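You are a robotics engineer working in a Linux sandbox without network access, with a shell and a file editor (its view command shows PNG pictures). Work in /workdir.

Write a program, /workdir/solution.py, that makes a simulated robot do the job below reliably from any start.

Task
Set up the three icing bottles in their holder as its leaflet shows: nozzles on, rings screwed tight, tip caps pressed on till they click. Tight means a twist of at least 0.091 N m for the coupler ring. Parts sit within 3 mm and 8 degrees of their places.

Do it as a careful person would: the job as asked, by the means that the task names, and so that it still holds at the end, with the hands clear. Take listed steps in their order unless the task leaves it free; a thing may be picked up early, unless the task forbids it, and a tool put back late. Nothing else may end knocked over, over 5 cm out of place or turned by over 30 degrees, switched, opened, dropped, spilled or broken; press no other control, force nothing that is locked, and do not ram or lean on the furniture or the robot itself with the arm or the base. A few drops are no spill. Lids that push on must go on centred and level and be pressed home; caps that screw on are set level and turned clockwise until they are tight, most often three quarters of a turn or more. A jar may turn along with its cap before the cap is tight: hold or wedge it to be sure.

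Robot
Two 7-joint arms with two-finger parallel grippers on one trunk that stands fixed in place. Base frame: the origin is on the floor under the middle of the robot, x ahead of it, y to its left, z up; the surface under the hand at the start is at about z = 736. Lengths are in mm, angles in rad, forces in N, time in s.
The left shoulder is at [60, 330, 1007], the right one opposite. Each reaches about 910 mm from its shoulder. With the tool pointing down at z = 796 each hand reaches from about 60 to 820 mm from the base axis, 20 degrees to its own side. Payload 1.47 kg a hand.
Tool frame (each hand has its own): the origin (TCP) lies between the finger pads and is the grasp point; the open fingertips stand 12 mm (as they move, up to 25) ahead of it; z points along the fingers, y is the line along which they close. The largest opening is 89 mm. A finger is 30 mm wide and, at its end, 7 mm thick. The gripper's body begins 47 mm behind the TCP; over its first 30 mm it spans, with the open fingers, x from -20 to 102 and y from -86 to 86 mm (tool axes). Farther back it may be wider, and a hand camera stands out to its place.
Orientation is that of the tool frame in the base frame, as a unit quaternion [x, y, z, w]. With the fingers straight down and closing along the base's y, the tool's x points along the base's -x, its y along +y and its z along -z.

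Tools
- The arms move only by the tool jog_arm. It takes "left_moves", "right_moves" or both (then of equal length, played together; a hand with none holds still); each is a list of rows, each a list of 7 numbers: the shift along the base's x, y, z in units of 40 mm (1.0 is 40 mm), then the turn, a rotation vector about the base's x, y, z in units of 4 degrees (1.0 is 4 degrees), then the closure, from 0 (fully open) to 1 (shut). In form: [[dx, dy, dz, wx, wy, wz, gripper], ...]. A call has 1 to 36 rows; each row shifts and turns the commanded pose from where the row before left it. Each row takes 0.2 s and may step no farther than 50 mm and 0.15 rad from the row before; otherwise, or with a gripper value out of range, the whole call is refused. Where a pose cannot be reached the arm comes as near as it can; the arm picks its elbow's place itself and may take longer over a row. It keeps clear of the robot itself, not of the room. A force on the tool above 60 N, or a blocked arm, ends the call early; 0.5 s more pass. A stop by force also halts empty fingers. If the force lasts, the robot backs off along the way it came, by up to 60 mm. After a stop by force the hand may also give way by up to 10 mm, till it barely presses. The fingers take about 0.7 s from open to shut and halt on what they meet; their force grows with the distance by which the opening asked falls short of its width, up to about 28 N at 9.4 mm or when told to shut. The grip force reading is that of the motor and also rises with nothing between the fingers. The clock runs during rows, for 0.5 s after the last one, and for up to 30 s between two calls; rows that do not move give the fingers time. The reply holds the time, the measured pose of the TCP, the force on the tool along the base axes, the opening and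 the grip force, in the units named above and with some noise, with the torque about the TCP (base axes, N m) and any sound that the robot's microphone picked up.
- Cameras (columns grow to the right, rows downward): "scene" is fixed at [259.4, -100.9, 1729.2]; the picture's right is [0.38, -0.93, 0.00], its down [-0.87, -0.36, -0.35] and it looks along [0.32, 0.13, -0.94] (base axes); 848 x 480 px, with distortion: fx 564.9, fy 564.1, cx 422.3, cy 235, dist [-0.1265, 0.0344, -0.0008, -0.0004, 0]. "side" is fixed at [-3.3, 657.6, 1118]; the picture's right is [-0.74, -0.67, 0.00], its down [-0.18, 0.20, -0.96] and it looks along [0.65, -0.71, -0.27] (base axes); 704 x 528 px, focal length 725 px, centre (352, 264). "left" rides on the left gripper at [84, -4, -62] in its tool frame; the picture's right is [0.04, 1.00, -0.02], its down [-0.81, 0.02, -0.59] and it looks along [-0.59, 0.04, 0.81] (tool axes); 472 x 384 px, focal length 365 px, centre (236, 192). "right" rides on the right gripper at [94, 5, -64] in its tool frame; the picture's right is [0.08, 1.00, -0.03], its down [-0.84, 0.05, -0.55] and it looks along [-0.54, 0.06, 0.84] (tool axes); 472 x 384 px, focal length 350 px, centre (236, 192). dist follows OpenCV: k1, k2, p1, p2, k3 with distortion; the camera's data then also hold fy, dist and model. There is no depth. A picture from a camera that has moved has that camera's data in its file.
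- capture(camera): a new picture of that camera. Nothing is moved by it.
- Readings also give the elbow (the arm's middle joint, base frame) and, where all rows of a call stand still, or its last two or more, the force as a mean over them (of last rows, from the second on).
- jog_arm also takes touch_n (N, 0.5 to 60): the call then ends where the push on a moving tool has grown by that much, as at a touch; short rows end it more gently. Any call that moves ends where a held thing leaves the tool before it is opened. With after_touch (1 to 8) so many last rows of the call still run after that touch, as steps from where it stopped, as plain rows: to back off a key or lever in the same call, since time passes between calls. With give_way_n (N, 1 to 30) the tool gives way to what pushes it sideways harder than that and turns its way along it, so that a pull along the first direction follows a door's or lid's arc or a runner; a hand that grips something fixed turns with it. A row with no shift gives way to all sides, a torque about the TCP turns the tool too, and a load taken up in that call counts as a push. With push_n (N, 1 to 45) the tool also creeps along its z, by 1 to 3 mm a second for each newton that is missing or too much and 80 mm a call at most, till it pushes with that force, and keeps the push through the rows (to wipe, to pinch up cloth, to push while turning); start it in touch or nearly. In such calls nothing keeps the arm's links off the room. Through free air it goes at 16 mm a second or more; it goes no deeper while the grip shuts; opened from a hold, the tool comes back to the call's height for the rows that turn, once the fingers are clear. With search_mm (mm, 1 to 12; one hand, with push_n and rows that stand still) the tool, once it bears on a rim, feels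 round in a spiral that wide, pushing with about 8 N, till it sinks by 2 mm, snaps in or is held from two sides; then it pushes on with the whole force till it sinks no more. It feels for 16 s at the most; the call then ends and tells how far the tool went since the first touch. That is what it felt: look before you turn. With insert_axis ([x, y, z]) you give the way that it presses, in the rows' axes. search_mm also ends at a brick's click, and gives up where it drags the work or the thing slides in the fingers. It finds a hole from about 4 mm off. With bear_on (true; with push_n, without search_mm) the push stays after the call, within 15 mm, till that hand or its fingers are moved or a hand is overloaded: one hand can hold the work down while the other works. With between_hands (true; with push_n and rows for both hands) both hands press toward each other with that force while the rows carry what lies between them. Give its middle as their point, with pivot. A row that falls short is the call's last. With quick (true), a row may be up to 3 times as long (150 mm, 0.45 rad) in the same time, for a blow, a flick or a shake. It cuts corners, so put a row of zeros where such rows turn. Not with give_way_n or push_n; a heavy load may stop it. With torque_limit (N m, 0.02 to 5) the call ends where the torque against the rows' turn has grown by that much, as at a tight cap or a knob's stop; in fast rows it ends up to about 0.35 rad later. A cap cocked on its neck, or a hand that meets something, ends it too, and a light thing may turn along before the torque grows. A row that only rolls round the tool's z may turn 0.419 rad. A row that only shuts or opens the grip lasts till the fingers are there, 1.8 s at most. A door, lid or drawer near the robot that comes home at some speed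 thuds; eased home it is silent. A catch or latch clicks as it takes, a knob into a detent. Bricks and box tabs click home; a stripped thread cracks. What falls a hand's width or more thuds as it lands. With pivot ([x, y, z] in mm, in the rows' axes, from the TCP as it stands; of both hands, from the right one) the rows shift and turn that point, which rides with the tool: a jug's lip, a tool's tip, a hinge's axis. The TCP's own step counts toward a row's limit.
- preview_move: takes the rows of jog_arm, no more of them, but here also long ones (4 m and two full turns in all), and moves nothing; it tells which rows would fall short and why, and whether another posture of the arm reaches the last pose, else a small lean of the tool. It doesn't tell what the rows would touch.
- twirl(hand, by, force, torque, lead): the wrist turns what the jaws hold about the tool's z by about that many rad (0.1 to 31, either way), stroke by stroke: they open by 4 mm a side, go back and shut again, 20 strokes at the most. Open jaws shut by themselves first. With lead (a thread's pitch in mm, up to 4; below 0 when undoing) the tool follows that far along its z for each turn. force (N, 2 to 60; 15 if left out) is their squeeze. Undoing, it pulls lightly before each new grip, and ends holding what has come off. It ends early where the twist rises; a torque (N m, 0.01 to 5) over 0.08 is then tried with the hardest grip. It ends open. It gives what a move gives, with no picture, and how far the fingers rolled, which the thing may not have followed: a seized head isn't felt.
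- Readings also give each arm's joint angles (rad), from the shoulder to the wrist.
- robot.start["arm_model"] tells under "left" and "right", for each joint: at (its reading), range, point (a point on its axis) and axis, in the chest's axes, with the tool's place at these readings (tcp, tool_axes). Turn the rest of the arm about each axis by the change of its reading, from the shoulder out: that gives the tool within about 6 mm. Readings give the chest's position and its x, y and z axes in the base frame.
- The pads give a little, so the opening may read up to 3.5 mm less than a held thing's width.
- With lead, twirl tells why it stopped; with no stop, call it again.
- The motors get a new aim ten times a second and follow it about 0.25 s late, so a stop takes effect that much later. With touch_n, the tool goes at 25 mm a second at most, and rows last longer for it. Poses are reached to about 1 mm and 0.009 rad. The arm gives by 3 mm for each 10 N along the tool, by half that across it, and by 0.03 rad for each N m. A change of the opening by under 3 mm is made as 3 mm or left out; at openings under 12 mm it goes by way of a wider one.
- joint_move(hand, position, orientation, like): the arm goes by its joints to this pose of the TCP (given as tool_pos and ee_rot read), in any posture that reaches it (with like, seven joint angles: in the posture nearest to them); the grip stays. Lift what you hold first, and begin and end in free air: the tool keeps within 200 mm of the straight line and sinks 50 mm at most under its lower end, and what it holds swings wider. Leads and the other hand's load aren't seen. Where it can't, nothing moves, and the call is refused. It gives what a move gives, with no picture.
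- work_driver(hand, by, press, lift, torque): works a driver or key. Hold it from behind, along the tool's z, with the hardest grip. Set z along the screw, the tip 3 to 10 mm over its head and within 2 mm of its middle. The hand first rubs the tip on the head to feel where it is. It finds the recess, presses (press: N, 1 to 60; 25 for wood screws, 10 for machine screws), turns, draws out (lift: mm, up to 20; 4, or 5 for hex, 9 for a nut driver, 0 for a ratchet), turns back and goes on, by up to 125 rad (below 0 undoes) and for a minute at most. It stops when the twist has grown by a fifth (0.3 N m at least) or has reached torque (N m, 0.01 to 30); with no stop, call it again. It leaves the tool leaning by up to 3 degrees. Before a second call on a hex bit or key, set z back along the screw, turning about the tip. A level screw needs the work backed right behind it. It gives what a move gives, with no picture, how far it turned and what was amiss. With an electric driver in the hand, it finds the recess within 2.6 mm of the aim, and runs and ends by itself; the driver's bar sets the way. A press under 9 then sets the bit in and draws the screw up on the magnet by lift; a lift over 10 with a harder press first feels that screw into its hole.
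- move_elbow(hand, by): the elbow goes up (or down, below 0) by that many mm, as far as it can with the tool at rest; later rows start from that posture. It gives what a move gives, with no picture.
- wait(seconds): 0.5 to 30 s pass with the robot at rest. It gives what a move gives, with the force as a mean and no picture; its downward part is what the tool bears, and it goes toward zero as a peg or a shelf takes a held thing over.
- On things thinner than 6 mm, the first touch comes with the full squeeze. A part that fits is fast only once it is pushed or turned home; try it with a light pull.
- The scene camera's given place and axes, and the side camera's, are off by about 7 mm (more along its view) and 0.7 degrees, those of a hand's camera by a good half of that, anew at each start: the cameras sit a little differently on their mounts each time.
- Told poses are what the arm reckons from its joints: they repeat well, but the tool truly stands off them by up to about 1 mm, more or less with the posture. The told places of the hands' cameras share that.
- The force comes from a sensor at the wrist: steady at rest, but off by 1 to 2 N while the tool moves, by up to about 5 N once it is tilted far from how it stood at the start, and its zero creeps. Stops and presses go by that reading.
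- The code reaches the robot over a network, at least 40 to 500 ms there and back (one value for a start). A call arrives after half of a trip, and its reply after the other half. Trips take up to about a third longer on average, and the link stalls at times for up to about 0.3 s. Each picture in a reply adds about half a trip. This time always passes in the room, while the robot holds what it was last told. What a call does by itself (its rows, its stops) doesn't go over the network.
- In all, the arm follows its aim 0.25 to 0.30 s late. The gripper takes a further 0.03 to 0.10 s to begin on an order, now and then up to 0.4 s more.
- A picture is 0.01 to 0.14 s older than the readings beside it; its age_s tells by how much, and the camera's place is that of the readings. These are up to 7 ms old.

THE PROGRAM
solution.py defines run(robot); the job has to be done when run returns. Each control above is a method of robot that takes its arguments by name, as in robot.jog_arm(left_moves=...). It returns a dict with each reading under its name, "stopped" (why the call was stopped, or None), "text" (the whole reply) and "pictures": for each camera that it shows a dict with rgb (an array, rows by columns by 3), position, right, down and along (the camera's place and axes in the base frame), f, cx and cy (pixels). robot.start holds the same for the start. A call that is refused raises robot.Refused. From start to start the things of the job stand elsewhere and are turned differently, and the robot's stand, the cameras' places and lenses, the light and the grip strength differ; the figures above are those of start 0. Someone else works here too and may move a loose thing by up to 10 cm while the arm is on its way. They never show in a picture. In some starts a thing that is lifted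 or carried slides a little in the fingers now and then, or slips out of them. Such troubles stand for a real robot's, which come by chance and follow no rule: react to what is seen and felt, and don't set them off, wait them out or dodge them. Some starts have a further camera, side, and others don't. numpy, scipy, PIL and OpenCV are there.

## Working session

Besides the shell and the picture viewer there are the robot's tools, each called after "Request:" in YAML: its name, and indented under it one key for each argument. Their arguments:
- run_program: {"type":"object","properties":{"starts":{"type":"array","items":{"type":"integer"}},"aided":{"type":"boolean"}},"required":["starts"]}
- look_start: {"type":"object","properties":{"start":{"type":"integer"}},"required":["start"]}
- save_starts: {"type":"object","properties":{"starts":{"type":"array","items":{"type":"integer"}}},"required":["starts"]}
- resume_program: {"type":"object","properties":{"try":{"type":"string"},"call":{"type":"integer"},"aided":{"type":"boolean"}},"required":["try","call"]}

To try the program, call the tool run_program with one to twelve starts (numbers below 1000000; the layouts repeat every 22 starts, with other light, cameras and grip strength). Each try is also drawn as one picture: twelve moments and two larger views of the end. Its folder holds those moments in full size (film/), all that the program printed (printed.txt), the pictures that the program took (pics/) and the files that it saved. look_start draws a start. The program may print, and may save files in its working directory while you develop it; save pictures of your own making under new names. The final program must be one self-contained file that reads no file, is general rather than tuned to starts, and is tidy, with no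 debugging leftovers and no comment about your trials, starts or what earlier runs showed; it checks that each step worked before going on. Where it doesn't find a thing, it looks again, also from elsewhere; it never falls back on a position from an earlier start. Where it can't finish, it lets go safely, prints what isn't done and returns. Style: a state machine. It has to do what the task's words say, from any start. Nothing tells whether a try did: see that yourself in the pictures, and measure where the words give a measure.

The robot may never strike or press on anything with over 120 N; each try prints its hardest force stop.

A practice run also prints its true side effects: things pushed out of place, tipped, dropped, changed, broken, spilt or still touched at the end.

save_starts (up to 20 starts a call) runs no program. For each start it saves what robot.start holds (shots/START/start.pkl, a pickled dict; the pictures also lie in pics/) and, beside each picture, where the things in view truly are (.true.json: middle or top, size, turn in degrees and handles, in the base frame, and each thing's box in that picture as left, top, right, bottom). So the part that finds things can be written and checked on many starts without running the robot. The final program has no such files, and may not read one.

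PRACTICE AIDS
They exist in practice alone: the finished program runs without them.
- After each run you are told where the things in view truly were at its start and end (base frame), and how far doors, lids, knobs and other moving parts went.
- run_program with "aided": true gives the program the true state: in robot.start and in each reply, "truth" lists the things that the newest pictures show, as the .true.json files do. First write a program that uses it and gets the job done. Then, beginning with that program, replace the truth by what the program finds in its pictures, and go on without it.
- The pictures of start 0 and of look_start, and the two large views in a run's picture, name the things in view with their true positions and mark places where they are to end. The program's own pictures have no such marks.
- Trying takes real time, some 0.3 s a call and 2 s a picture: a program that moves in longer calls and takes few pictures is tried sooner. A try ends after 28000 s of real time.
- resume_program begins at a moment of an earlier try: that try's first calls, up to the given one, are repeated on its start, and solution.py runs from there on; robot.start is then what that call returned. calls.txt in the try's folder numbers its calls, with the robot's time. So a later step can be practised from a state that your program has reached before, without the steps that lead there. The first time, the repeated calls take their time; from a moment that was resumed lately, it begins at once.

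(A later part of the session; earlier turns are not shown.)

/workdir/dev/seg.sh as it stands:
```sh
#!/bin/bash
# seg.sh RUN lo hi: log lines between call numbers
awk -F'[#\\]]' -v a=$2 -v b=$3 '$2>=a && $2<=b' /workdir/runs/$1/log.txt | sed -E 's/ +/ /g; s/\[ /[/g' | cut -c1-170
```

```bash
cd /workdir/dev; cat src/70_job.py
```

```text
# ---------------------------------------------------------------------------------------------
# The job
# ---------------------------------------------------------------------------------------------

STACK = (BOTTLE_KIND, NOZZLE_KIND, RING_KIND, CAP_KIND)
SNUG, TIGHT, FIRM = 0.08, 0.12, 0.18  # twists in N m: at which to slow down, which is enough, and at which to stop
PITCH = 3.2
PRESSES = (12, 20, 28, 36, 45, 45)
ON_FOOT = freedom((4, 4, 1.5), (0, 0, 4))
SLIDING = freedom((4, 4, 0), (0, 0, 4))


class Stage(IntEnum):
    BOTTLE = 0
    NOZZLE = 1
    RING = 2
    SCREW = 3
    CAP = 4
    CLICK = 5
    DONE = 6


@dataclass(eq=False)
class Socket:
    """One place in the holder: what belongs there, and how far it has got."""
    number: int
    colours: dict
    stack: list = field(default_factory=list)
    stage: Stage = Stage.BOTTLE
    turned: float = 0.0
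    inspected: bool = False
    setbacks: Counter = field(default_factory=Counter)

    def __str__(self):
        lack = ("is not in the holder", "has no nozzle", "has no ring", "has a loose ring", "has no cap",
                "has a cap that has not clicked", "is complete")
        return f"the {self.colours[BOTTLE_KIND]} bottle {lack[self.stage]}"

    @property
    def flattest(self):
        """How far a hand may lean here. Nearly level hands see little, so they are the last resort."""
        return 55 if self.setbacks[self.stage] < 5 else LEVEL

    def pop(self):
        self.stage = (Stage.BOTTLE, Stage.NOZZLE, Stage.RING, Stage.CAP)[len(self.stack) - 1]
        return self.stack.pop()


class Job:
    """The state machine. Each state is a method that returns the next state, or None at the end."""

    def __init__(self, robot):
        self.robot = robot
        self.hands = [Hand(robot, side) for side in ("left", "right")]
        self.hand = self.hands[0]      # the hand at work; the other one is at its rest
        self.scene = Camera()
        self.lookout = None            # the hand that takes the overviews, if the scene camera is of no use
        self.world = self.planner = self.dots = None
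        self.sockets, self.socket = [], None
        self.plan, self.holding, self.stuck = None, False, None
        self.clues = []                # the places at which parts were lost
        self.holder_lost = False
        self.setbacks = 0

    def run(self):
        state = self.overview
        while state:
            try:
                state = state()
            except Setback as setback:
                print(f"{state.__name__}: {setback}")
                self.setbacks += 1
                if self.socket:
                    self.socket.setbacks[self.socket.stage] += 1
                hopeful = self.setbacks < (40 if self.sockets else 5) and len(self.hand.knocks) < 3
                state = self.recover if self.world and hopeful else self.finish

    # ----- states: getting to know the table

    def overview(self):
        for hand in self.hands:
            hand.grip(WIDEST)
        for self.lookout in (None, *self.hands):
            for hand in self.hands:
                hand.swing_to(hand.rest)
            chart = TableMap(self.wide_view(), USUAL_TABLE)
            (holder_score, holder), (paper_score, paper) = chart.find_holder(), chart.find_leaflet()
            if holder_score > 0.4 and paper_score > 0.25:
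                self.world = World(holder, replace(paper, solid=LEAFLET))
                self.world.take_in(chart)
                self.planner = Planner(self.hands, self.world)
                return self.calibrate
        raise Setback("the holder or the leaflet was not found")

    def calibrate(self):
        """Each hand learns how its camera sits from its own fingers and from three views of the holder."""
        world, holders = self.world, []
        for hand in self.hands[::-1]:
            target = apply(world.holder.frame, [0, 0, DOTS[0, 2]])
            views = [self.view_of(target, self.slant(hand, target, outward, sideways), [hand], spin, (length, 330))
                     for outward, sideways, spin, length in ((5, -25, -45, 280), (25, 0, 0, 230), (5, 25, 45, 280))]
            guess = holders[0] if holders else track(world.holder, views, ON_FOOT, reach=30)[1]
            holder = fit_camera(guess, views)
            if min(support(holder, [view]) for view in views) < 0.45 or not near(holder.pose, guess.pose, 25, 3):
                hand.camera.mount = np.eye(4)
                raise Setback("the holder is not where the overview showed it")
            bare = world.chart.points[world.chart.depth(world.chart.bare) > 30]
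            hand.camera.table = np.median(np.vstack([tint(v.colours(bare[v.shows(bare, v.screens)])) for v in views]), axis=0)
            holders.append(holder)
        world.holder = replace(holder, pose=moved(holder.pose, difference(holder.pose, holders[0].pose) / 2, holder.foot),
                               size=(holder.size + holders[0].size) / 2)
        self.dots = dot_colours(holder, views)
        if not self.lookout:
            fit(world.holder, [world.chart.view], freedom(mount=(8, 0.7)), (14, 12, 9, 6, 4, 3, 2))
        chart = TableMap(world.chart.view, world.table)
        world.leaflet.pose = (chart.find_leaflet()[1] or world.leaflet).pose
        world.take_in(chart)
        return self.read

    def read(self):
        """Reads from the leaflet which bottle, nozzle and cap belong to each of the holder's dots."""
        world = self.world
        sheet = world.leaflet.pose @ SHEET
        for sideways, downward in ((0, 0.3), (0.5, 0.6), (-0.5, 0.6)):
            direction = unit(sheet[:3, :3] @ [sideways, 0, -1] - downward * UP)
            view = self.view_of(apply(sheet, [-22, 105, 0]), direction, self.hands, 150, (270, 320, 380))
            legend = read_leaflet(world.leaflet, view)
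            if legend:
                legend[RING_KIND] = ("white",) * 3
                columns = [legend[HOLDER].index(dot) for dot in self.dots]
                self.sockets = [Socket(k, {kind: legend[kind][column] for kind in STACK}) for k, column in enumerate(columns)]
                world.parts = [Part(kind.solids[colour], None, world.holder.size, kind, colour)
                               for kind in (BOTTLE_KIND, CAP_KIND, RING_KIND, NOZZLE_KIND) for colour in sorted(legend[kind])]
                return self.search
        raise Setback("the leaflet could not be read")

    def search(self):
        """Finds the parts whose place is unknown: where they were lost, where an overview hints, and then all over."""
        world = self.world
        for places, thorough in ((self.clues, False), (self.hinted_places(), False), (self.clues, True),
                                 (self.hinted_places(), True), (lattice([400, -550], [800, 550], 220), False)):
            for place in places:
                centre = np.append(place[:2], world.table)
                with suppress(NoView):
                    views = self.stereo(centre + 15 * UP, 60 * thorough)
                    world.boards = [fit(board, views, BOARD_WAYS, (7, 5, 3, 2), world.blockers([])) for board in world.boards]
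                    for part in self.missing():
                        world.search(part, views, world.likely_places(part, views, centre, 220), thorough)
                if not self.missing():
                    break
            if not self.missing():
                break
        for part in self.missing():
            print(f"search: the {part} was not found")
            part.searches = 0
        self.clues = []
        world.note_clutter()
        return self.choose

    def study(self):
        """Looks closely, from three sides, at a part that may not stand upright."""
        part = self.doubtful()[0]
        hand = min(self.hands, key=lambda hand: distance(part.middle, hand.chain.shoulder))
        outward, views = bearing(part.middle - hand.chain.shoulder), []
        for spin in np.sort(wrap(bearing(-part.axis) - outward + np.array([0, 120, 240]))):
            direction = apply(turn(z=outward + spin) @ turn(y=40), -UP)
            ranges = np.array([170, 210, 260]) + 1.5 * part.solid.radius
            with suppress(NoView):
                views.append(self.view_of(part.middle, direction, [hand], spin, ranges, height=50))
        views = [view for view in views if view.shows(part.corners, self.world.blockers([part])).mean() > 0.5]
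        place = np.append(part.middle[:2], self.world.ground(part.middle[None]))
        if len(views) > 1 and not any(self.world.search(part, views, [place], thorough) for thorough in (False, True)):
            self.forget(part)
            raise Setback(f"the {part} is not where it seemed to be")
        part.doubtful = False
        return self.choose

    def relocate(self):
        """Finds the holder again after it has been moved."""
        world = self.world
        self.park()
        chart = TableMap(self.wide_view(), world.table)
        world.move_holder(chart.find_holder(world.holder)[1] or world.holder, self.stacked())
        views = self.stereo(world.holder.middle)
        score, holder = track(world.holder, views, SLIDING, world.blockers([world.holder]), reach=25)
        if score < 0.4:
            raise Setback("the holder was not found again")
        world.move_holder(holder, self.stacked())
        world.take_in(chart)
        self.holder_lost = False
        return self.choose

    # ----- states: bringing a part to its place

    def choose(self):
        """Takes the leaflet's steps in their order, and within a step the part that is best done now."""
        self.socket = None
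        if self.holder_lost:
            return self.relocate
        if self.missing() or self.doubtful():
            return self.search if self.missing() else self.study
        due = [socket for socket in self.sockets if socket.stage < Stage.DONE and socket.setbacks[socket.stage] < 12]
        for socket in due:
            if socket.stage in (Stage.SCREW, Stage.CLICK):
                self.socket = socket
                return self.screw if socket.stage == Stage.SCREW else self.click
        pairs = [(socket, part) for socket in due for part in self.world.located(but=self.stacked())
                 if part.kind is STACK[len(socket.stack)] and part.colour == socket.colours[part.kind]]
        if not pairs:
            return self.inspect
        pairs = [(socket, part) for socket, part in pairs if socket.stage == min(other.stage for other, _ in pairs)]
        plans = [(socket, self.planner.direct(part, self.goal(socket), self.below(socket), socket.flattest))
                 for socket, part in pairs]
        if not all(plan for _, plan in plans):
            stuck = [pair for pair in pairs if not any(plan and plan.part is pair[1] for _, plan in plans)]
            plans += [(socket, self.planner.indirect(part)) for socket, part in stuck]
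        if not any(plan for _, plan in plans):
            self.socket, self.stuck = pairs[0]
            return self.nudge
        self.socket, self.plan = max((pair for pair in plans if pair[1]), key=lambda pair: pair[1].urgency)
        return self.take

    def nudge(self):
        """Pushes a part that can't be gripped as it lies a little way over the table."""
        part = self.stuck
        try:
            hand, (above, beside, _, end) = self.planner.shove(part)
            self.use(hand).grip(0)
            Space(hand, self.world, 0).travel(above)
        finally:
            self.forget(part)
        if hand.feel(beside, 4, beside[:3, 2]) or hand.feel(end, 4):
            raise Setback(f"the {part} could not be pushed aside")
        self.socket.setbacks[self.socket.stage] += 1
        hand.move(beside)
        hand.move(above)
        return self.choose

    def take(self):
        plan, part = self.plan, self.plan.part
        hand = self.use(plan.hand)
        hand.grip(plan.opening)
        Space(hand, self.world, plan.opening).travel(approach(part, part.pose @ inv(plan.hold))[0])
        ways = freedom((4, 4, 2), (8, 8, 0)) if 6 < part.tilt < 45 else ON_FOOT
        for number in (1, 2):
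            score, found = track(part, [hand.look()], ways, self.world.blockers([part]), reach=8 if number == 1 else 2)
            if score < 0.3 * part.clarity or distance(found.middle, part.middle) > 6:
                self.forget(part)
                raise Setback(f"the {part} is not where it was")
            part.pose = found.pose
            goal = approach(part, part.pose @ inv(plan.hold))[number]
            if hand.feel(goal, 5, goal[:3, 2]):
                if number == 1 or distance(hand.tool[:3, 3], goal[:3, 3]) > 3:
                    self.forget(part)
                    raise Setback(f"the fingers met something on their way to the {part}")
                hand.rise(2.5)
        hand.grip(0)
        if not self.grips(part):
            self.forget(part)
            raise Setback(f"the fingers closed to {hand.opening:.0f} mm, which is not the width of the {part}")
        self.holding = True
        plan.hold, plan.view = shift(*(inv(hand.tool) @ goal)[:3, 3] * [1, 0, 1]) @ plan.hold, hand.look()
        if hand.rise(45) or not self.grips(part):
            raise Setback(f"the {part} did not come up")
        return self.put_on if plan.stopover is None else self.put_aside

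    def put_aside(self):
        """Puts the held part on the table, to be taken again with another grip."""
        plan, hand = self.plan, self.hand
        with suppress(Setback):
            self.find_load(hand.look())
        stopover = self.planner.set_aside([plan], [STANDING, LYING, INVERTED])
        if stopover is None:
            raise Setback(f"there is no place to put the {plan.part} down")
        tool = stopover.stopover @ inv(plan.hold)
        self.carry(shift(z=40) @ tool)
        hand.feel(shift(z=-50) @ tool, 4)
        self.let_go()
        plan.part.pose = stopover.stopover
        self.forget(plan.part)
        self.socket.setbacks[self.socket.stage] += 1
        hand.move(hand.tool @ shift(z=-40))
        hand.rise(70)
        return self.check if plan.setbacks and self.socket.stage == Stage.RING else self.choose

    def put_on(self):
        plan, hand, socket, part = self.plan, self.hand, self.socket, self.plan.part
        spin = self.hover()
        for number in range(3):
            view = hand.look()
            slid = self.find_load(view)
            self.find_base(socket, [view])
            if slid:
                spin = self.hover()
            _, above, seat = delivery(plan.load, self.goal(socket) @ spin)
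            if number == 2 or near(hand.tool, above, 4, 3):
                break
            hand.move(above)
        hand.heard = ""
        self.lower(seat)
        if part.kind is CAP_KIND:
            self.press()
        high, above, _ = delivery(plan.load, hand.tool @ plan.hold)
        self.let_go()
        self.note_seated()
        hand.move(above)
        hand.move(high)
        return self.check
< truncated lines 309-316 >
... if again:
                self.find_base(socket, views)
            score, found = track(part, views, freedom((3, 3, 1 + 3 * again), (4, 4, 3)), self.world.blockers([part]), 4)
            if score > 0.33 and distance(found.middle, part.middle) < length and found.tilt < angle:
                return self.choose
        socket.pop()
        if score > 0.5:
            part.pose = found.pose
        else:
            self.forget(part)
        raise Setback(f"the {part} does not sit in its place")

    # ----- states: making a part fast

    def screw(self):
        socket, ring = self.socket, self.socket.stack[-1]
        hand, first, sweep = self.planner.strokes(ring, socket.stack)
        if hand is None:
            raise Setback("no hand can turn the ring")
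        first = shift(*-ring.foot) @ first
        opening = RING_KIND.width * self.world.scale + PLAY
        self.use(hand).grip(opening)
        Space(hand, self.world, opening).travel(shift(*ring.foot) @ first @ OFF_RING)
        self.find_base(socket, [hand.look()])
        if hand.feel(shift(*ring.foot) @ first, 5, first[:3, 2]):
            raise Setback("the fingers met something on their way to the ring")
        home = socket.stack[0].foot[2] + RING_KIND.home * self.world.scale
        snug = False
        for _ in range(40):
            angle, pace, limit = (min(sweep, 40), 2, FIRM) if snug else (min(sweep, 280), 8, SNUG)
            stopped, twist = self.stroke(angle, pace, limit)
            ring.pose = shift(z=home + max(5.6 - PITCH * socket.turned / 360, 0) - ring.foot[2]) @ ring.pose
            if snug and (stopped or twist > TIGHT):
                if socket.turned > 200 or socket.setbacks[Stage.SCREW] > 2:
                    break
                self.stroke(-min(self.rolled(first), 120), 6, 2 * FIRM)
                raise Setback("the ring jammed before it was down")
            if socket.turned > 1500 + 300 * socket.setbacks[Stage.SCREW]:
                raise Setback("the ring turns on without getting tight")
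            hand.grip(opening)
            snug, back = stopped, self.rolled(first)
            if not snug or sweep - back < 40:
                change = difference(hand.tool, shift(*ring.foot) @ turn(z=-back) @ first) + [0, 0, 0, 0, 0, back]
                count = int(abs(back) / 8) + 1
                hand.jog([change / count] * count)
        else:
            raise Setback("the ring turns too stiffly")
        hand.grip(opening)
        ring.pose = shift(z=home - ring.foot[2]) @ ring.pose
        socket.stage = Stage.CAP
        hand.move(shift(z=5) @ hand.tool @ OFF_RING)
        return self.check

    def click(self):
        """Presses the cap home with the shut fingertips."""
        socket, cap = self.socket, self.socket.stack[-1]
        hand, (above, tool) = self.planner.poke(cap)
        tool = shift(*-cap.foot) @ tool
        self.use(hand).grip(0)
        Space(hand, self.world, 0).travel(above)
        self.find_base(socket, [hand.look()])
        hand.heard = ""
        if hand.feel(shift(*cap.foot) @ shift(z=-9) @ tool, 4):
            self.press()
        if not self.clicked():
            socket.setbacks[Stage.CLICK] += 2
            raise Setback(f"the {cap} did not click")
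        socket.stage = Stage.DONE
        hand.move(above)
        return self.check

    # ----- states: when something has gone wrong, and the end

    def recover(self):
        hand, plan = self.hand, self.plan
        hand.mishaps.append(hand.aim)
        if not self.holding:
            if hand.closure == 1:
                hand.grip(hand.opening + PLAY)
                hand.jog(hand.steps([hand.tool @ shift(z=-30)], 20))
            hand.rise(np.clip(self.world.table + 190 - hand.tool[2, 3], 0, 70))
            return self.choose if self.sockets else self.overview
        plan.setbacks += 1
        plan.part.pose = hand.tool @ plan.hold
        hand.rise(np.clip(self.world.table + 150 - plan.part.foot[2], 0, 50))
        if hand.opening < 4:
            self.let_go()
            if distance(plan.part.foot[:2], self.goal(self.socket)[:2, 3]) < 10:
                self.note_seated()
                return self.check
            self.forget(plan.part)
            return self.choose
        if plan.setbacks > 6:
            return self.finish
        if self.grips(plan.part) and plan.stopover is None and plan.setbacks < 2 and not self.holder_lost:
            return self.put_on
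        if not self.grips(plan.part) and plan.setbacks == 1:
            plan.hold = inv(hand.tool) @ shift(z=-0.8 * plan.part.solid.middle[2]) @ hand.tool @ plan.hold
        return self.put_aside

    def inspect(self):
        """Looks over the finished bottles once more."""
        for socket in self.sockets:
            if socket.stage == Stage.DONE and not socket.inspected:
                self.socket, socket.inspected = socket, True
                target = socket.stack[-1].middle
                self.view_of(target, self.slant(self.hand, target, 10, 35), self.hands, 70, (230, 280, 340))
                return self.check
        return self.finish

    def finish(self):
        try:
            if self.holding:
                self.hand.feel(shift(z=self.world.table - self.hand.tool[2, 3]) @ self.hand.tool, 4)
                self.let_go()
                self.hand.rise(90)
            if self.world:
                self.park()
        except Setback as setback:
            print(f"finish: {setback}")
        undone = [str(socket) for socket in self.sockets if socket.stage != Stage.DONE]
        if undone or not self.sockets:
            print("Not done: " + ("; ".join(undone) or "no bottle has been set up") + ".")
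        else:
            print("Done: the three bottles stand in the holder with their nozzles, tight rings and clicked caps.")

    # ----- what is known

    def stacked(self):
        return [part for socket in self.sockets for part in socket.stack]

    def missing(self):
        return [part for part in self.world.parts if part.pose is None and part.searches > 0]

    def doubtful(self):
        return [part for part in self.world.located() if part.doubtful]

    def forget(self, part):
        self.clues.append(part.middle)
        part.pose, part.searches = None, part.searches - 1

    def below(self, socket):
        return socket.stack or [self.world.holder]

    def goal(self, socket):
        """The pose in which the socket's next part is to be set down."""
        if socket.stack:
            return socket.stack[0].pose @ shift(z=STACK[len(socket.stack)].seat * self.world.scale)
        return self.world.holder.pose @ shift(*SOCKETS[socket.number] * self.world.scale)

    def note_seated(self):
        socket, part = self.socket, self.plan.part
        part.pose = self.goal(socket)
        socket.stack.append(part)
        socket.stage = Stage.DONE if part.kind is CAP_KIND and self.clicked() else Stage(socket.stage + 1)
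        socket.turned, socket.inspected = 0, False

    # ----- looking

    def wide_view(self):
        """A view of the whole table. Both hands are at their rest before and after it."""
        if self.lookout:
            self.lookout.swing_to(shift(450, self.lookout.rest[1, 3] / 8, 1170) @ pointing(0, 50))
            view = self.lookout.look()
            self.lookout.swing_to(self.lookout.rest)
            return view
        view = View(self.scene, self.robot.capture(camera="scene")["pictures"]["scene"])
        view.screens += [hand.body().swollen(10) for hand in self.hands]
        return view

    @staticmethod
    def slant(hand, target, outward, sideways, around=0):
        return apply(turn(z=bearing(target - hand.chain.shoulder) + around) @ turn(x=sideways) @ turn(y=-outward), -UP)

    def view_of(self, target, direction, hands, spin, ranges, height=140):
        options = [(*self.planner.viewpoint(hand, target, direction, spin, ranges, height), hand) for hand in hands]
        _, pose, hand = min(options, key=lambda option: option[0] + 10 * (option[2] is not self.hand))
        if pose is None:
            raise NoView("there is no pose to look from")
        Space(self.use(hand), self.world, hand.opening).travel(pose)
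        hand.grip(WIDEST)
        return hand.look()

    def stereo(self, target, around=0):
        hand = min(self.hands, key=lambda hand: distance(target, hand.chain.shoulder) - 80 * (hand is self.hand))
        return [self.view_of(target, self.slant(hand, target, 8, sideways, around), [hand], 0, (310, 360, 420))
                for sideways in (24, -24)]

    def hinted_places(self):
        """Places around which a new overview shows something like the missing parts."""
        world = self.world
        self.park()
        view = self.wide_view()
        world.take_in(TableMap(view, world.table))
        visited = []
        for _ in range(8):
            hints = []
            for part in self.missing():
                places = world.likely_places(part, [view], world.holder.foot, 650)
                hints += [place for place in places if all(distance(place, centre) > 110 for centre in visited)][:1]
            if not hints:
                return
            group = max(([other for other in hints if distance(other, hint) < 150] for hint in hints), key=len)
            visited.append((np.min(group, axis=0) + np.max(group, axis=0)) / 2)
            yield visited[-1]

    def find_load(self, view):
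        """Notes how the held part sits in the fingers now. Tells whether it has slid."""
        plan = self.plan
        score, load = find_load(plan.load, plan.view, view)
        if not self.grips(plan.part) or score < 0.2:
            raise Setback(f"the {plan.part} no longer sits in the fingers as it did")
        slid, plan.hold, plan.view = not near(plan.hold, load.pose, 5, 4), load.pose, view
        view.screens.append(load.at(view.tool @ load.pose).swollen(1))
        return slid

    def find_base(self, socket, views):
        """Notes exactly where the socket, or the bottle in it, stands now."""
        base = replace(joined(self.below(socket)))
        others = self.world.blockers(self.below(socket) + [self.plan.part] * self.holding)
        if all(view.outermost(base, view.lines(base, view.screens + others)[0]).sum() < 25 for view in views):
            return
        score, found = track(base, views, ON_FOOT, others)
        if score < 0.33:
            self.holder_lost = True
            raise Setback("the holder is not where it was")
        found.pose[2, 3] = base.foot[2]
        if socket.stack:
            for part in socket.stack:
                part.pose = found.pose @ inv(base.pose) @ part.pose
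        else:
            self.world.move_holder(found, self.stacked())

    # ----- moving

    def use(self, hand):
        if hand is not self.hand:
            self.park()
            self.hand = hand
        return hand

    def park(self):
        if not near(self.hand.tool, self.hand.rest, 10, 10):
            Space(self.hand, self.world, self.hand.opening).travel(self.hand.rest)

    def carry(self, goal):
        Space(self.hand, self.world, self.hand.opening, self.plan.load, [self.plan.part]).travel(goal)

    def hover(self):
        """Carries the held part to where its place can be seen. Gives how the part will be turned there."""
        plan, place = self.plan, self.goal(self.socket)
        goal = self.planner.place(plan, spins(plan.part, place), self.below(self.socket))[1]
        if goal is None or not plan.leaves_foot_free:
            raise Setback(f"the {plan.part} can't reach its place in this grip")
        self.carry(delivery(plan.load, goal)[0])
        return inv(place) @ goal

    def lower(self, seat):
        """Lowers the held part into its seat. Where it comes to stand on a rim, it tries a little to each side."""
        hand, part = self.hand, self.plan.part
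        for number in range(9):
            offset = apply(turn(z=137.5 * number), [(1.5 + 0.7 * part.kind.square) * number ** 0.35, 0, -12])
            touched = hand.feel(shift(*offset) @ seat, 4)
            short = hand.tool[2, 3] - seat[2, 3]
            if not touched or not self.grips(part):
                break
            if part.kind is RING_KIND and 2.8 < short < part.kind.slack:
                self.wiggle(short - 1)
            if short < part.kind.slack:
                return
            hand.rise(4)
        raise Setback(f"the {part} did not go into its seat ({short:+.0f} mm)")

    def wiggle(self, depth):
        """Lowers the held ring by so much while twisting it to and fro, so that it slides past the nozzle's flange."""
        hand, axis = self.hand, (self.hand.tool @ self.plan.hold)[:3, 3]
        goals = [moved(hand.tool, np.array([0, 0, -depth * k / 10, 0, 0, 10 * np.sin(k * np.pi / 2)]), axis) for k in range(1, 11)]
        hand.jog(hand.steps(goals, 4) + [STILL], touch_n=5)

    def grips(self, part):
        by_flange = part.kind.flange and abs(self.plan.lean) > LEVEL
        return self.hand.closure == 1 and -4.5 < self.hand.opening - part.kind.width * self.world.scale < (7 if by_flange else 2.5)

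    def let_go(self):
        self.holding = False
        self.hand.grip(self.plan.opening)

    def rolled(self, start):
        """By how many degrees the hand stands turned clockwise from the start."""
        return (20 - difference(start, self.hand.tool)[5]) % 360 - 20

    def stroke(self, angle, pace, limit):
        """Grips the ring and turns it clockwise. Tells whether the twist reached the limit, and by how much it grew."""
        hand = self.hand
        hand.grip(0)
        if not self.grips(self.socket.stack[-1]):
            raise Setback("the ring is not between the fingers")
        start, twist, count = hand.tool, hand.twist, int(abs(angle) / pace) + 1
        stop = hand.jog([np.array([0, 0, -PITCH / 360, 0, 0, -1]) * angle / count] * count, torque_limit=limit)
        self.socket.turned += self.rolled(start) if angle > 0 else angle
        if stop and "torque" not in stop:
            raise Setback(stop)
        return bool(stop), hand.twist - twist

    def clicked(self):
        return "snap" in self.hand.heard or "click" in self.hand.heard

    def press(self):
        """Pushes straight down, harder and harder, until a click is heard. Then it eases off."""
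        hand = self.hand
        start, light = hand.tool, max(hand.push + 2, 1)
        aim = give = np.zeros(3)  # how far aside the hand aims, against the way that the arm gives for each newton
        for force in PRESSES:
            stopped, aim = hand.bear_down(force, -give * force - aim), -give * force
            drift = difference(start, hand.tool)[:3] * [1, 1, 0]
            if stopped:
                aim = drift
            else:
                give = (drift - aim) / force
            if self.clicked() or not near(start, hand.tool, 9, 5):
                break
        if not stopped:
            hand.bear_down(light, -aim)


def run(robot):
    Job(robot).run()
```

```bash
cd /workdir/dev; cat ../runs/022_start46/printed.txt | tail -20; grep -n '>>> [a-z]' ../runs/022_start46/log.txt | cut -c1-150 | head -20
```

```text
put_on: stopped in row 4 (right hand): the held thing left the tool; the commanded pose is now the measured one
nudge: the green cap could not be pushed aside
take: the fingers met something on their way to the green cap
take: the fingers met something on their way to the green cap
take: the fingers met something on their way to the green cap
take: the fingers met something on their way to the green cap
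take: the fingers met something on their way to the green cap
take: the fingers met something on their way to the green cap
Done: the three bottles stand in the holder with their nozzles, tight rings and clicked caps.
190:[748 #410] >>> put_on: stopped in row 4 (right hand): the held thing left the tool; the commanded pose is now the measured one
207:[888 #464] >>> nudge: the green cap could not be pushed aside
218:[938 #495] >>> take: the fingers met something on their way to the green cap
229:[986 #524] >>> take: the fingers met something on their way to the green cap
240:[1032 #552] >>> take: the fingers met something on their way to the green cap
251:[1082 #581] >>> take: the fingers met something on their way to the green cap
262:[1130 #609] >>> take: the fingers met something on their way to the green cap
273:[1179 #637] >>> take: the fingers met something on their way to the green cap
```

```bash
cd /workdir/dev; cat src/60_planner.py
```

```text
# ---------------------------------------------------------------------------------------------
# Planning
# ---------------------------------------------------------------------------------------------

LEANS = [0] + [side * lean for lean in (12, 24, 35, 45, 55, 65, 78, 90, 95, 100, 110, 125, 140, 155) for side in (1, -1)] + [180]
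LEVEL = 100        # the greatest lean with which a part can still be set upright
STANDING, LYING, INVERTED = (0, -14, -26, -32), (90, 100, 112), (180,)  # the tilts at which a part may be put down
PLAY = 10          # by how much the open fingers are wider than a part
FINGER_DEPTH = 62  # how far behind the fingertips a part may reach
OFF_RING = shift(z=-50)


class Space:
    """The room that one hand has, with its fingers at some opening and perhaps with a load in tool axes."""

    def __init__(self, hand, world, opening, load=None, but=()):
        self.hand, self.chain, self.table = hand, hand.chain, world.table
        self.points = np.vstack([world.obstacles(but), hand.partner])
        self.boxes, self.nimble = hand.boxes(opening), 2
        if load is not None:
            self.boxes, self.nimble = np.insert(self.boxes, 0, [load.corners.min(0), load.corners.max(0)], axis=0), 3
        corners = np.array([cuboid(*box) for box in self.boxes])
        self.corners = np.hstack([corners, corners * [1, -1, 1]])

    def room(self, tool):
        """How far the fingers with their load stay from all that they don't pass over, and how far the rest stays."""
        lowest = (self.corners @ tool[2, :3]).min(1) + tool[2, 3]
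        points = self.points[(self.points[:, 2] > lowest.min() - 30) & (norm(self.points - tool[:3, 3], axis=1) < 340)]
        local = apply(inv(tool), points)[:, None]
        local[..., 1] = abs(local[..., 1])
        gaps = np.maximum(self.boxes[:, 0] - local, local - self.boxes[:, 1]).max(2)
        beside = points[:, 2] > lowest[:self.nimble].min() - 0.5
        return (gaps[beside, :self.nimble].min(initial=99),
                gaps[:, self.nimble:].min(initial=lowest[self.nimble:].min() - self.table))

    def arm_room(self, joints):
        """How far the forearm and wrist stay from everything."""
        elbow, wrist = self.chain.forward(joints[None])[2][0, [3, 5]]
        return norm(self.points[::5, None] - np.linspace(elbow, wrist, 5), axis=2).min(initial=wrist[2] - self.table) - 65

    def crowding(self, tools, joints):
        """The cost of passing through these poses."""
        finger_room, hand_room = np.min([self.room(tool) for tool in tools], axis=0)
        too_close = apply(tools[0], self.corners)[..., 0].min() < self.chain.shoulder[0] + 70
        mishaps = sum(near(tools[0], mishap, 50, 30) for mishap in self.hand.mishaps)
        if finger_room < -1 or hand_room < 6 or too_close or mishaps > 2 or self.arm_room(joints) < 10:
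            return np.inf
        knocks = sum(near(tools[0], knock, 100, 180) for knock in self.hand.knocks)
        return 3 * max(5 - finger_room, 0) ** 2 + 0.1 * max(22 - hand_room, 0) ** 2 + 12 * mishaps + 200 * knocks

    def postures(self, paths):
        """For each path of poses: the posture at its first pose, and the worst strain along it."""
        paths = np.array(paths)
        states = [self.chain.solve(paths[:, 0])]
        for k in range(1, paths.shape[1]):
            states.append(self.chain.follow(states[-1][0], paths[:, k], 6))
        return states[0][0], np.max([self.chain.strain(*state) for state in states], axis=0)

    def best(self, paths, extra=0.0, bound=np.inf):
        """The cost and number of the cheapest path, or the bound and None."""
        joints, costs = self.postures(paths)
        costs, chosen = costs + extra, None
        for k in np.argsort(costs):
            if costs[k] >= bound:
                break
            cost = costs[k] + self.crowding(paths[k], joints[k])
            if cost < bound:
                bound, chosen = cost, k
        return bound, chosen

    def straight(self, start, joints, goal):
        """The posture at the end of a straight move, or None if the way is not free."""
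        change = difference(start, goal)
        count = int(max(norm(change[:3]) / 20, norm(change[3:]) / 8)) + 1
        for k in range(1, count + 1):
            tool = moved(start, change * k / count, start[:3, 3])
            posture, miss = self.chain.follow(joints[None], tool[None], 5)
            if self.chain.strain(posture, miss)[0] == np.inf or min(self.room(tool)) < 3:
                return None
            joints = posture[0]
        return joints

    def way_up(self, start, joints, height):
        """A pose at this height over the table that a straight move reaches, and its posture."""
        rise = self.table + height - start[2, 3]
        if rise < 5:
            return start, joints
        for pull in (0, 60, 130):
            goal = shift(*unit((self.chain.shoulder - start[:3, 3])[:2]) * pull, rise) @ start
            posture = self.straight(start, joints, goal)
            if posture is not None:
                return goal, posture
        return start, joints

    def sweep(self, first, last):
        """The postures by which the joints can go from the first to the last, or None if the way is not free."""
        postures = np.linspace(first, last, 2 * int(abs(last - first).max() / 0.15) + 9)
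        tools = self.chain.forward(postures)[0]
        margins = np.minimum(*(norm(tools[:, :3, 3] - tools[end, :3, 3], axis=1) for end in (0, -1))).clip(0, 75) / 3
        for tool, joints, margin in zip(tools[1:], postures[1:], margins[1:]):
            if min(*self.room(shift(z=-margin) @ tool), self.arm_room(joints)) < margin / 2:
                return None
        bulge = distance(tools[len(tools) // 2, :3, 3], tools[[0, -1], :3, 3].mean(0))
        sag = tools[[0, -1], 2, 3].min() - tools[:, 2, 3].min()
        return np.linspace(first, last, 2 + int(max(bulge / 140, sag / 30) ** 0.5))[1:]

    def travel(self, goal):
        """Takes the hand to the goal, over whatever is in the way."""
        hand = self.hand
        hand.aim = goal
        if near(hand.tool, goal, 100, 30) and self.straight(hand.tool, hand.joints, goal) is not None:
            return hand.move(goal)
        posture = self.chain.solve(goal[None])[0][0]
        for height in (160, 210, 260, 320, 390):
            top, first = self.way_up(hand.tool, hand.joints, height)
            legs = self.sweep(first, self.way_up(goal, posture, height)[1])
            if legs is not None:
                if top[2, 3] > hand.tool[2, 3]:
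                    hand.move(top)
                for joints in legs:
                    hand.swing(joints)
                return hand.move(goal)
        raise Setback(f"the {hand.side} hand has no free way")


def within_pad(points):
    """How far within a finger's pad the points lie. They are given in tool axes, from the fingertip."""
    return np.min([15 - abs(points[..., 0]), -points[..., 2], 34 + points[..., 2]], axis=0)


def grasp(part, lean, aside=0.0):
    """The tool's pose in the part's frame for a grip across its y, or None if the fingers can't get at it."""
    kind, scale, tool = part.kind, part.size[0], pointing(0, lean)
    low, high = np.multiply(kind.band, scale)
    tips = lattice([-20, 0, low - 14], [20, 0, high + 12], 0.8)
    corners = tips[:, None] + apply(tool, rectangle(14.5, (kind.width + PLAY) / 2 + 7))
    over_ground = apply(part.pose, corners)[..., 2].min(1) - part.corners[:, 2].min()
    depths = tips @ tool[:3, 2] - (part.solid.corners @ tool[:3, 2]).min() * scale
    line = (np.outer(np.linspace(low, high, 6), UP) - tips[:, None]) @ tool[:3, :3]
    inside = within_pad(line).clip(-1, 4.5).mean(1)
    neat = corners[..., 2].min(1) >= kind.lowest * scale
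    if kind.flange:
        flange = lattice([-kind.flange, 0, 1.1], [kind.flange, 0, 1.1], 2) * scale
        neat &= within_pad((flange - tips[:, None]) @ tool[:3, :3]).max(1) < -2.2
    usable = (neat | (abs(lean) > LEVEL)) & (over_ground > 2.3) & (depths < FINGER_DEPTH) & (inside > 1.5)
    if not usable.any():
        return None
    scores = inside - 0.08 * abs(line[..., 0].mean(1) - aside) + 0.02 * line[..., 2].mean(1)
    scores += 2 * np.minimum(over_ground, 3.5) + 2 * neat
    return shift(*tips[usable][scores[usable].argmax()]) @ tool @ shift(z=-fingertip(kind.width * scale))


def approach(part, tool):
    """The poses from which the hand looks at a part, looks again, grips it and to which it lifts it."""
    ahead = apply(inv(tool), part.corners)[:, 2].min()
    return [tool @ shift(z=min(ahead - 65, -70)), tool @ shift(z=-18), tool, shift(z=45) @ tool]


def delivery(load, goal):
    """The poses from which the hand looks at a load's goal, looks again, and in which it sets the load there."""
    tool = goal @ inv(load.pose)
    above = shift(z=load.kind.depth * load.size[0] + 9) @ tool
    high = shift(z=40 * load.kind.square) @ above @ shift(z=-40 - angle_between(tool[:3, 2], -UP) / 2)
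    return [high, above, tool]


def spins(part, pose):
    """The poses in which a part looks the same as in this one. The first has its y level."""
    level = bearing(pose[2, :3])
    angles = range(0, 360, 90) if part.kind.square else level + np.arange(0, 360, 12)
    return [pose @ turn(z=angle) for angle in angles]


@dataclass
class Plan:
    cost: float
    hand: Hand
    part: Part
    lean: float
    hold: np.ndarray             # the part's pose in tool axes
    stopover: np.ndarray = None  # where it is to be put down, if it can't go to its place in one grip
    view: View = None            # the last picture of it in the fingers
    setbacks: int = 0

    @property
    def load(self):
        return self.part.at(self.hold)

    @property
    def opening(self):
        return self.part.kind.width * self.part.size[0] + PLAY + 3 * (self.part.kind is NOZZLE_KIND)

    @property
    def tips(self):
        """The corners of the fingertips in the part's frame."""
        return apply(inv(self.hold), [[side, 0, fingertip(self.opening)] for side in (-15, 15)])

    @property
    def leaves_foot_free(self):
        return self.tips[:, 2].min() > self.part.kind.lowest * self.part.size[0] - 4

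    @property
    def urgency(self):
        """Easy plans go first, since they make room for the others. But a hand that leans needs free neighbours."""
        return abs(self.lean) - self.cost


class Planner:
    """Chooses the hand and the grip that bring a part to its place."""

    def __init__(self, hands, world):
        self.hands, self.world = hands, world

    def pick(self, hand, part, lean, bound=np.inf):
        """The cheapest way for the hand to take up the part with this lean against its axis."""
        plan, pose = Plan(bound, hand, part, lean, np.eye(4)), part.pose
        tools, extra = [], []
        for aside in (0, -8, 8) if lean == 0 and not part.kind.square else (0,):
            for spun in spins(part, pose):
                steep = (spun @ pointing(0, lean))[2, 2] < -0.4
                grip = grasp(part.at(spun), lean, aside) if steep and abs(spun[2, 1]) < 0.15 + 0.3 * abs(spun[2, 2]) else None
                if grip is not None:
                    tools.append(spun @ grip)
                    extra.append(2 * abs(aside) + 0.3 * angle_between(tools[-1][:3, 2], -UP) + 30 * abs(spun[2, 1]))
        if not tools:
            return None
        paths = [approach(part, tool) for tool in tools]
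        across = max(-pose[1, 3] * np.sign(hand.chain.shoulder[1]), 0)
        hidden = self.world.hidden_shares(part, [(path[0] @ hand.lens)[:3, 3] for path in paths])
        cost, chosen = Space(hand, self.world, plan.opening, but=[part]).best(paths, extra + 40 * hidden + 0.1 * across, bound)
        return None if chosen is None else replace(plan, cost=cost, hold=inv(tools[chosen]) @ pose)

    def place(self, plan, goals, but=(), bound=np.inf):
        """The cost of setting the load down at the best of the goals, and that goal."""
        space = Space(plan.hand, self.world, plan.opening, but=[plan.part, *but])
        cost, chosen = space.best([delivery(plan.load, goal) for goal in goals], 0.3 * abs(plan.lean), bound)
        return cost, None if chosen is None else goals[chosen]

    def direct(self, part, goal, but, flattest):
        """A plan to bring the part to the goal in one grip that leans no more than this."""
        best, bound = None, np.inf
        for lean, hand in itertools.product(LEANS, sorted(self.hands, key=lambda hand: -hand.chain.shoulder[1] * part.foot[1])):
            if abs(lean) > flattest or 0.3 * abs(lean) >= bound:
                break
            plan = self.pick(hand, part, lean, bound - 0.3 * abs(lean))
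            if plan:
                cost, reached = self.place(plan, spins(part, goal), but, bound - plan.cost)
                if reached is not None:
                    best, bound = replace(plan, cost=plan.cost + cost), plan.cost + cost
        return best

    def stopovers(self, part, hand, tilt):
        """Poses on free parts of the table. Unless it is to stand, the part's top points half towards the shoulder."""
        poses, yaws = [], (-75, -60, -45, 45, 60, 75) if tilt in LYING else range(-60, 61, 20)
        for place in self.world.free_places(hand.chain.shoulder, but=[part]):
            inward = bearing(hand.chain.shoulder - place)
            poses += [part.resting(place, turn(z=inward + yaw) @ turn(y=tilt) @ turn(z=spin)).pose
                      for yaw in yaws for spin in (0, 180)]
        return poses

    def indirect(self, part):
        """A plan to put the part down where it is easier to take: standing if that can be, else lying."""
        picks = [self.pick(hand, part, lean) for hand in self.hands for lean in LEANS]
        return self.set_aside(list(filter(None, picks)), [STANDING, LYING])

    def set_aside(self, plans, attitudes):
        """The best of the plans, continued by putting the part on the table in the first of the attitudes that can be had."""
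        for tilts in attitudes:
            continued = [self.put_down(plan, tilt) for plan in plans for tilt in tilts]
            if any(continued):
                return min(filter(None, continued), key=lambda plan: plan.cost)
        return None

    def put_down(self, plan, tilt):
        """The plan, continued by putting the part on the table at this tilt."""
        gripped = turn(z=-bearing(plan.hold[1, :3]) + 90)
        goals = [pose @ gripped for pose in self.stopovers(plan.part, plan.hand, tilt)]
        goals = [goal for goal in goals if (goal @ inv(plan.hold))[2, 2] < -0.15]
        drop = max([0] + [self.world.table - apply(goal, plan.tips)[:, 2].min() for goal in goals])
        slant = abs(wrap(tilt, 90))
        if not goals or drop > 7 or (slant > 10 and plan.part.kind.square):
            return None
        lean = angle_between((goals[0] @ inv(plan.hold))[:3, 2], -UP)
        cost, goal = self.place(replace(plan, lean=lean), [shift(z=drop) @ goal for goal in goals])
        return None if goal is None else replace(plan, cost=plan.cost + cost + 5 * drop + 0.6 * slant, stopover=goal)

    def strokes(self, ring, but):
        """The hand, first pose and angle of the longest clockwise stroke that can be made on a ring."""
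        best = (0, None, None, 0)
        for lean, hand in itertools.product((0, 12, 22, 32, 42), self.hands):
            space = Space(hand, self.world, ring.kind.width * ring.size[0] + PLAY, but=but)
            tool = pointing(0, lean)
            height = max(2 - lean / 4.5, -6) + (tool[:3, :3] @ [15, 0, -24])[2]
            azimuths = bearing(ring.foot - hand.chain.shoulder) + np.arange(160, -161, -10)
            tools = [shift(*ring.foot) @ shift(z=height) @ turn(z=azimuth) @ tool for azimuth in azimuths]
            paths = [[tool, shift(z=-5) @ tool, tool @ OFF_RING] for tool in tools]
            joints, strain = space.postures(paths)
            run = 0
            for k, path in enumerate(paths):
                run = run + 1 if strain[k] < np.inf and space.crowding(path[:2], joints[k]) < 30 else 0
                worth = min(10 * (run - 1), 320) * (1 - lean / 70) - 0.01 * distance(ring.foot, hand.chain.shoulder)
                if run > 3 and worth > best[0]:
                    best = worth, hand, tools[k - run + 1], 10 * (run - 1)
            if best[3] >= 200 and hand is self.hands[-1]:
                break
        return best[1:]

    def poke(self, part):
        """The hand and the path by which its shut fingertips come to stand on the part's top."""
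        top = shift(*part.foot[:2], part.corners[:, 2].max())
        angles = np.array(list(itertools.product(range(0, 360, 15), (0, 15, 30, 45))))
        tools = [top @ pointing(azimuth, lean) @ shift(15 * (lean > 0), 0, -fingertip(0)) for azimuth, lean in angles]
        return self.touch(part, [[shift(z=25) @ tool @ shift(z=-30), tool] for tool in tools], angles[:, 1])

    def shove(self, part):
        """The hand and the path by which its shut fingers go down beside a part and sweep it to where it is easier to take."""
        ground, space = part.corners[:, 2].min(), Space(self.hands[0], self.world, 0)
        walls = cKDTree(space.points[space.points[:, 2] > ground + 3, :2])
        paths, extra = [], []
        for way in unit(lathe([(1, 0)], 24)):
            rooms = walls.query(part.middle[:2] + np.outer(range(0, 51, 10), way[:2]))[0]
            if rooms.min() < min(rooms[0] - 3, part.solid.radius) or not self.world.is_open(part.middle + 70 * way):
                continue
            reach = min(distance((part.middle + 50 * way)[:2], hand.chain.shoulder[:2]) for hand in self.hands)
            for side, lean, roll, height in itertools.product(range(-40, 41, 20), (0, 18, 36), (0, 180), (4, 12)):
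                tool = turn(*way * side) @ pointing(bearing(-way), lean) @ turn(z=roll) @ shift(z=-fingertip(0))
                tips = np.vstack([finger.corners for finger in fingers(FINGER, tool, 0)])
                back = ((part.corners - part.middle) @ way).min() - (tips @ way).max() - 6
                tool = shift(*np.append(part.middle[:2], ground + height - tips[:, 2].min()) + back * way) @ tool
                paths.append([shift(z=20) @ tool @ shift(z=-30), tool, shift(*28 * way) @ tool, shift(*56 * way) @ tool])
                extra.append(0.3 * (lean + abs(side)) + height + max(70 - rooms[-1], 0) + 0.5 * max(abs(reach - 500), 100))
        return self.touch(part, paths, extra)

    def touch(self, part, paths, extra):
        """The hand and the best of these paths for its shut fingers."""
        options = [(*Space(hand, self.world, 0, but=[part]).best(paths, extra), hand) for hand in self.hands if paths]
        _, chosen, hand = min(options, key=lambda option: option[0], default=(0, None, None))
        if chosen is None:
            raise Setback(f"no hand can get at the {part}")
        return hand, paths[chosen]

    def viewpoint(self, hand, target, direction, spin, ranges, height):
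        """The cost and pose in which the hand, at least so high, looks at the target about along the direction."""
        outward = unit((target - hand.chain.shoulder) * [1, 1, 0])
        space, tools, extra = Space(hand, self.world, WIDEST), [], []
        for lean, roll, length in itertools.product(range(0, 41, 8), range(-165, 181, 15), ranges):
            along = apply(turn(*np.cross(outward, UP) * lean), direction)
            upright = pointing(bearing(outward) + roll) @ hand.lens
            camera = turn(*swing(upright[:3, 2], along)) @ upright
            camera[:3, 3] = target - along * length
            tool = camera @ inv(hand.lens)
            if apply(tool, space.corners)[..., 2].min() > space.table + height:
                tools.append(tool)
                extra.append(lean + 0.2 * abs(roll - spin) + 0.3 * (length - ranges[0]))
        cost, chosen = space.best([[tool, shift(20, 0, -15) @ tool] for tool in tools], extra) if tools else (np.inf, None)
        return cost, None if chosen is None else tools[chosen]
```

```bash
cd /workdir/dev; ./seg.sh 022_start46 405 680 | grep -vE "RECOVER|stereo| cpu " | cut -c1-150 | head -90; cat rows.py pics.py
```

```text
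[742 #405] track green cap 0.93 by [0.2 0.1 -0.1 -0. -0. -0. ] err [-0.5 0.8 -1.3] tilt 0/0
[747 #409] PUT_ON
[748 #410] ! jog_arm stopped in row 4 (right hand): the held thing left the tool; the commanded pose is now the measured one
[748 #410] >>> put_on: stopped in row 4 (right hand): the held thing left the tool; the commanded pose is now the measured one
[751 #412] SEARCH
[760 #419] found green cap 0.64 err [-1. 0.1 0.1] tilt 94/90 doubtful
[760 #419] STUDY
[779 #430] found green cap 0.63 err [-0.2 0.3 0.1] tilt 90/90 doubtful
[779 #430] NUDGE
[826 #438] SEARCH
[839 #447] found green cap 0.57 err [-1.2 0.4 -1.1] tilt 90/90 doubtful
[839 #447] STUDY
[859 #458] found green cap 0.65 err [-1.1 0.4 -0.8] tilt 90/90 doubtful
[859 #458] NUDGE
[888 #464] touch 4 left [-43.4 1.6 -0.7] F [0.4 -0.2 0.3]
[888 #464] >>> nudge: the green cap could not be pushed aside
[892 #467] SEARCH
[903 #475] found green cap 0.64 err [-1. 0.3 0.2] tilt 90/90 doubtful
[903 #475] STUDY
[922 #486] found green cap 0.65 err [-0.7 0.7 0.2] tilt 90/90 doubtful
[922 #486] TAKE green cap right lean -45 cost 131 socket 1 
[931 #492] track green cap 0.76 by [0.4 -0.4 -0.1 -0. -0. 0.2] err [-0.2 0.3 0.1] tilt 90/90
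[935 #494] track green cap 0.80 by [-0.1 0.1 -0.1 0. 0. 0.5] err [-0.3 0.4 0.1] tilt 90/90
[938 #495] touch 5 left [-1.3 4. -5.3] F [-0.1 0.1 0.8]
[938 #495] >>> take: the fingers met something on their way to the green cap
[939 #496] SEARCH
[950 #504] found green cap 0.62 err [-1.4 0.6 -0. ] tilt 90/90 doubtful
[950 #504] STUDY
[969 #515] found green cap 0.67 err [-1.2 0.9 -0.2] tilt 90/90 doubtful
[969 #515] TAKE green cap right lean -35 cost 152 socket 1 
[980 #521] track green cap 0.81 by [0.2 -0.4 -0. -0. 0. 0.2] err [-0.9 0.5 -0.3] tilt 90/90
[984 #523] track green cap 0.65 by [0.2 -0. -0. -0. 0. 0.2] err [-0.7 0.5 -0.3] tilt 90/90
[986 #524] touch 5 left [-2. 8. -5.8] F [0.2 0.3 1.2]
[986 #524] >>> take: the fingers met something on their way to the green cap
[987 #525] SEARCH
[999 #533] found green cap 0.65 err [-1.2 -0.2 -0.4] tilt 90/90 doubtful
[999 #533] STUDY
[1017 #544] found green cap 0.69 err [-1. 0.1 -0.3] tilt 90/90 doubtful
[1017 #544] TAKE green cap right lean 55 cost 154 socket 1 
[1026 #549] track green cap 0.60 by [-0.5 1.4 -0.2 0. -0. 0.7] err [-1.4 1.5 -0.4] tilt 90/90
[1030 #551] track green cap 0.63 by [0.2 -0.4 -0.2 -0. -0. 0.6] err [-1.1 1.1 -0.6] tilt 90/90
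[1032 #552] touch 5 left [-1.6 3.5 -5.9] F [0.5 0.2 0.1]
[1032 #552] >>> take: the fingers met something on their way to the green cap
[1034 #553] SEARCH
[1047 #561] found green cap 0.62 err [-1. -0.3 -0.1] tilt 90/90 doubtful
[1047 #561] STUDY
[1066 #572] found green cap 0.67 err [-0.4 0.1 -0. ] tilt 90/90 doubtful
[1066 #572] TAKE green cap right lean -35 cost 154 socket 1 
[1076 #578] track green cap 0.80 by [0.1 -0.2 -0. -0. -0. 0.2] err [-0.3 -0.2 -0. ] tilt 90/90
[1080 #580] track green cap 0.64 by [-0.2 0.1 -0. 0. 0. 0.5] err [-0.4 -0. -0.1] tilt 90/90
[1082 #581] touch 5 left [-1.5 6.7 -5.6] F [0.5 0.5 0.4]
[1082 #581] >>> take: the fingers met something on their way to the green cap
[1084 #582] SEARCH
[1095 #590] found green cap 0.60 err [-0.8 -0.2 0.1] tilt 90/90 doubtful
[1095 #590] STUDY
[1115 #601] found green cap 0.70 err [-0.4 0.1 -0.1] tilt 90/90 doubtful
[1115 #601] TAKE green cap right lean 55 cost 170 socket 1 
[1124 #606] track green cap 0.68 by [-0.5 2.5 -0.5 0. -0. 1.2] err [-0.7 2.6 -0.6] tilt 90/90
[1128 #608] track green cap 0.60 by [0. -0.8 -0.3 0. -0. 0.5] err [-0.6 1.9 -0.9] tilt 90/90
[1130 #609] touch 5 left [0.1 3.9 -5.9] F [0.5 -0.1 0.8]
[1130 #609] >>> take: the fingers met something on their way to the green cap
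[1131 #610] SEARCH
[1144 #618] found green cap 0.61 err [-1.7 -0. -0.1] tilt 90/90 doubtful
[1144 #618] STUDY
[1164 #629] found green cap 0.66 err [-1.4 0.2 -0.4] tilt 90/90 doubtful
[1164 #629] TAKE green cap right lean 65 cost 172 socket 1 
[1173 #634] track green cap 0.81 by [-0.4 2.3 -0.7 0. -0. 1.1] err [-1.6 2.6 -1.1] tilt 90/90
[1177 #636] track green cap 0.62 by [-0.1 0.1 0. 0. 0. 0.4] err [-1.7 2.7 -1.1] tilt 90/90
[1179 #637] touch 5 left [-1.7 3.4 -6.4] F [0.9 -0.5 1.4]
[1179 #637] >>> take: the fingers met something on their way to the green cap
[1181 #638] SEARCH
[1193 #646] found green cap 0.62 err [-0.9 -0. -0.4] tilt 90/90 doubtful
[1193 #646] STUDY
[1213 #657] found green cap 0.64 err [-0.5 0.5 0. ] tilt 90/90 doubtful
[1213 #657] NUDGE
[1261 #665] SEARCH
[1274 #673] found green cap 0.81 err [-0.5 0.1 -0.8] tilt 90/90 doubtful
[1274 #673] STUDY
"""rows.py RUN first last: the calls of a try, with pose and force."""
from replay import *; from common import *
R=[r for r in records(sys.argv[1]) if not isinstance(r[2],str)]
np.set_printoptions(precision=1)
for lo,hi in zip(sys.argv[2::2],sys.argv[3::2]):
  for k in range(int(lo),int(hi)+1):
    n,a,r=R[k]
    if n=='capture': continue
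    s=a.get('hand') or ('left' if 'left_moves' in a else 'right'); mv=np.array(a.get(s+'_moves',[[0]*7]))
    print(k,n[:5],mv.sum(0)[:6]*[40,40,40,4,4,4],r[s+'_tool_pos'],'F',r[s+'_contact_force'],'M',r[s+'_moment'],'o',r[s+'_opening'],'e',r[s+'_joint angles'][3],(r['stopped'] or '')[28:60],'heard' in r['text'] or '')
"""pics.py RUN n n n: tiles the pictures of these calls"""
from replay import *; from common import *
R=records(sys.argv[1]); ims=[]
ok=[r for r in R if not isinstance(r[2],str)]
for n in map(int,sys.argv[2:]):
    r=unpack(ok[n][2])
    for c,p in r['pictures'].items():
        im=p['rgb'].copy(); cv2.putText(im,f'{n} {c}',(4,16),0,.5,(255,255,0),1); ims.append(im)
save('a.png',tile(ims,3))
```

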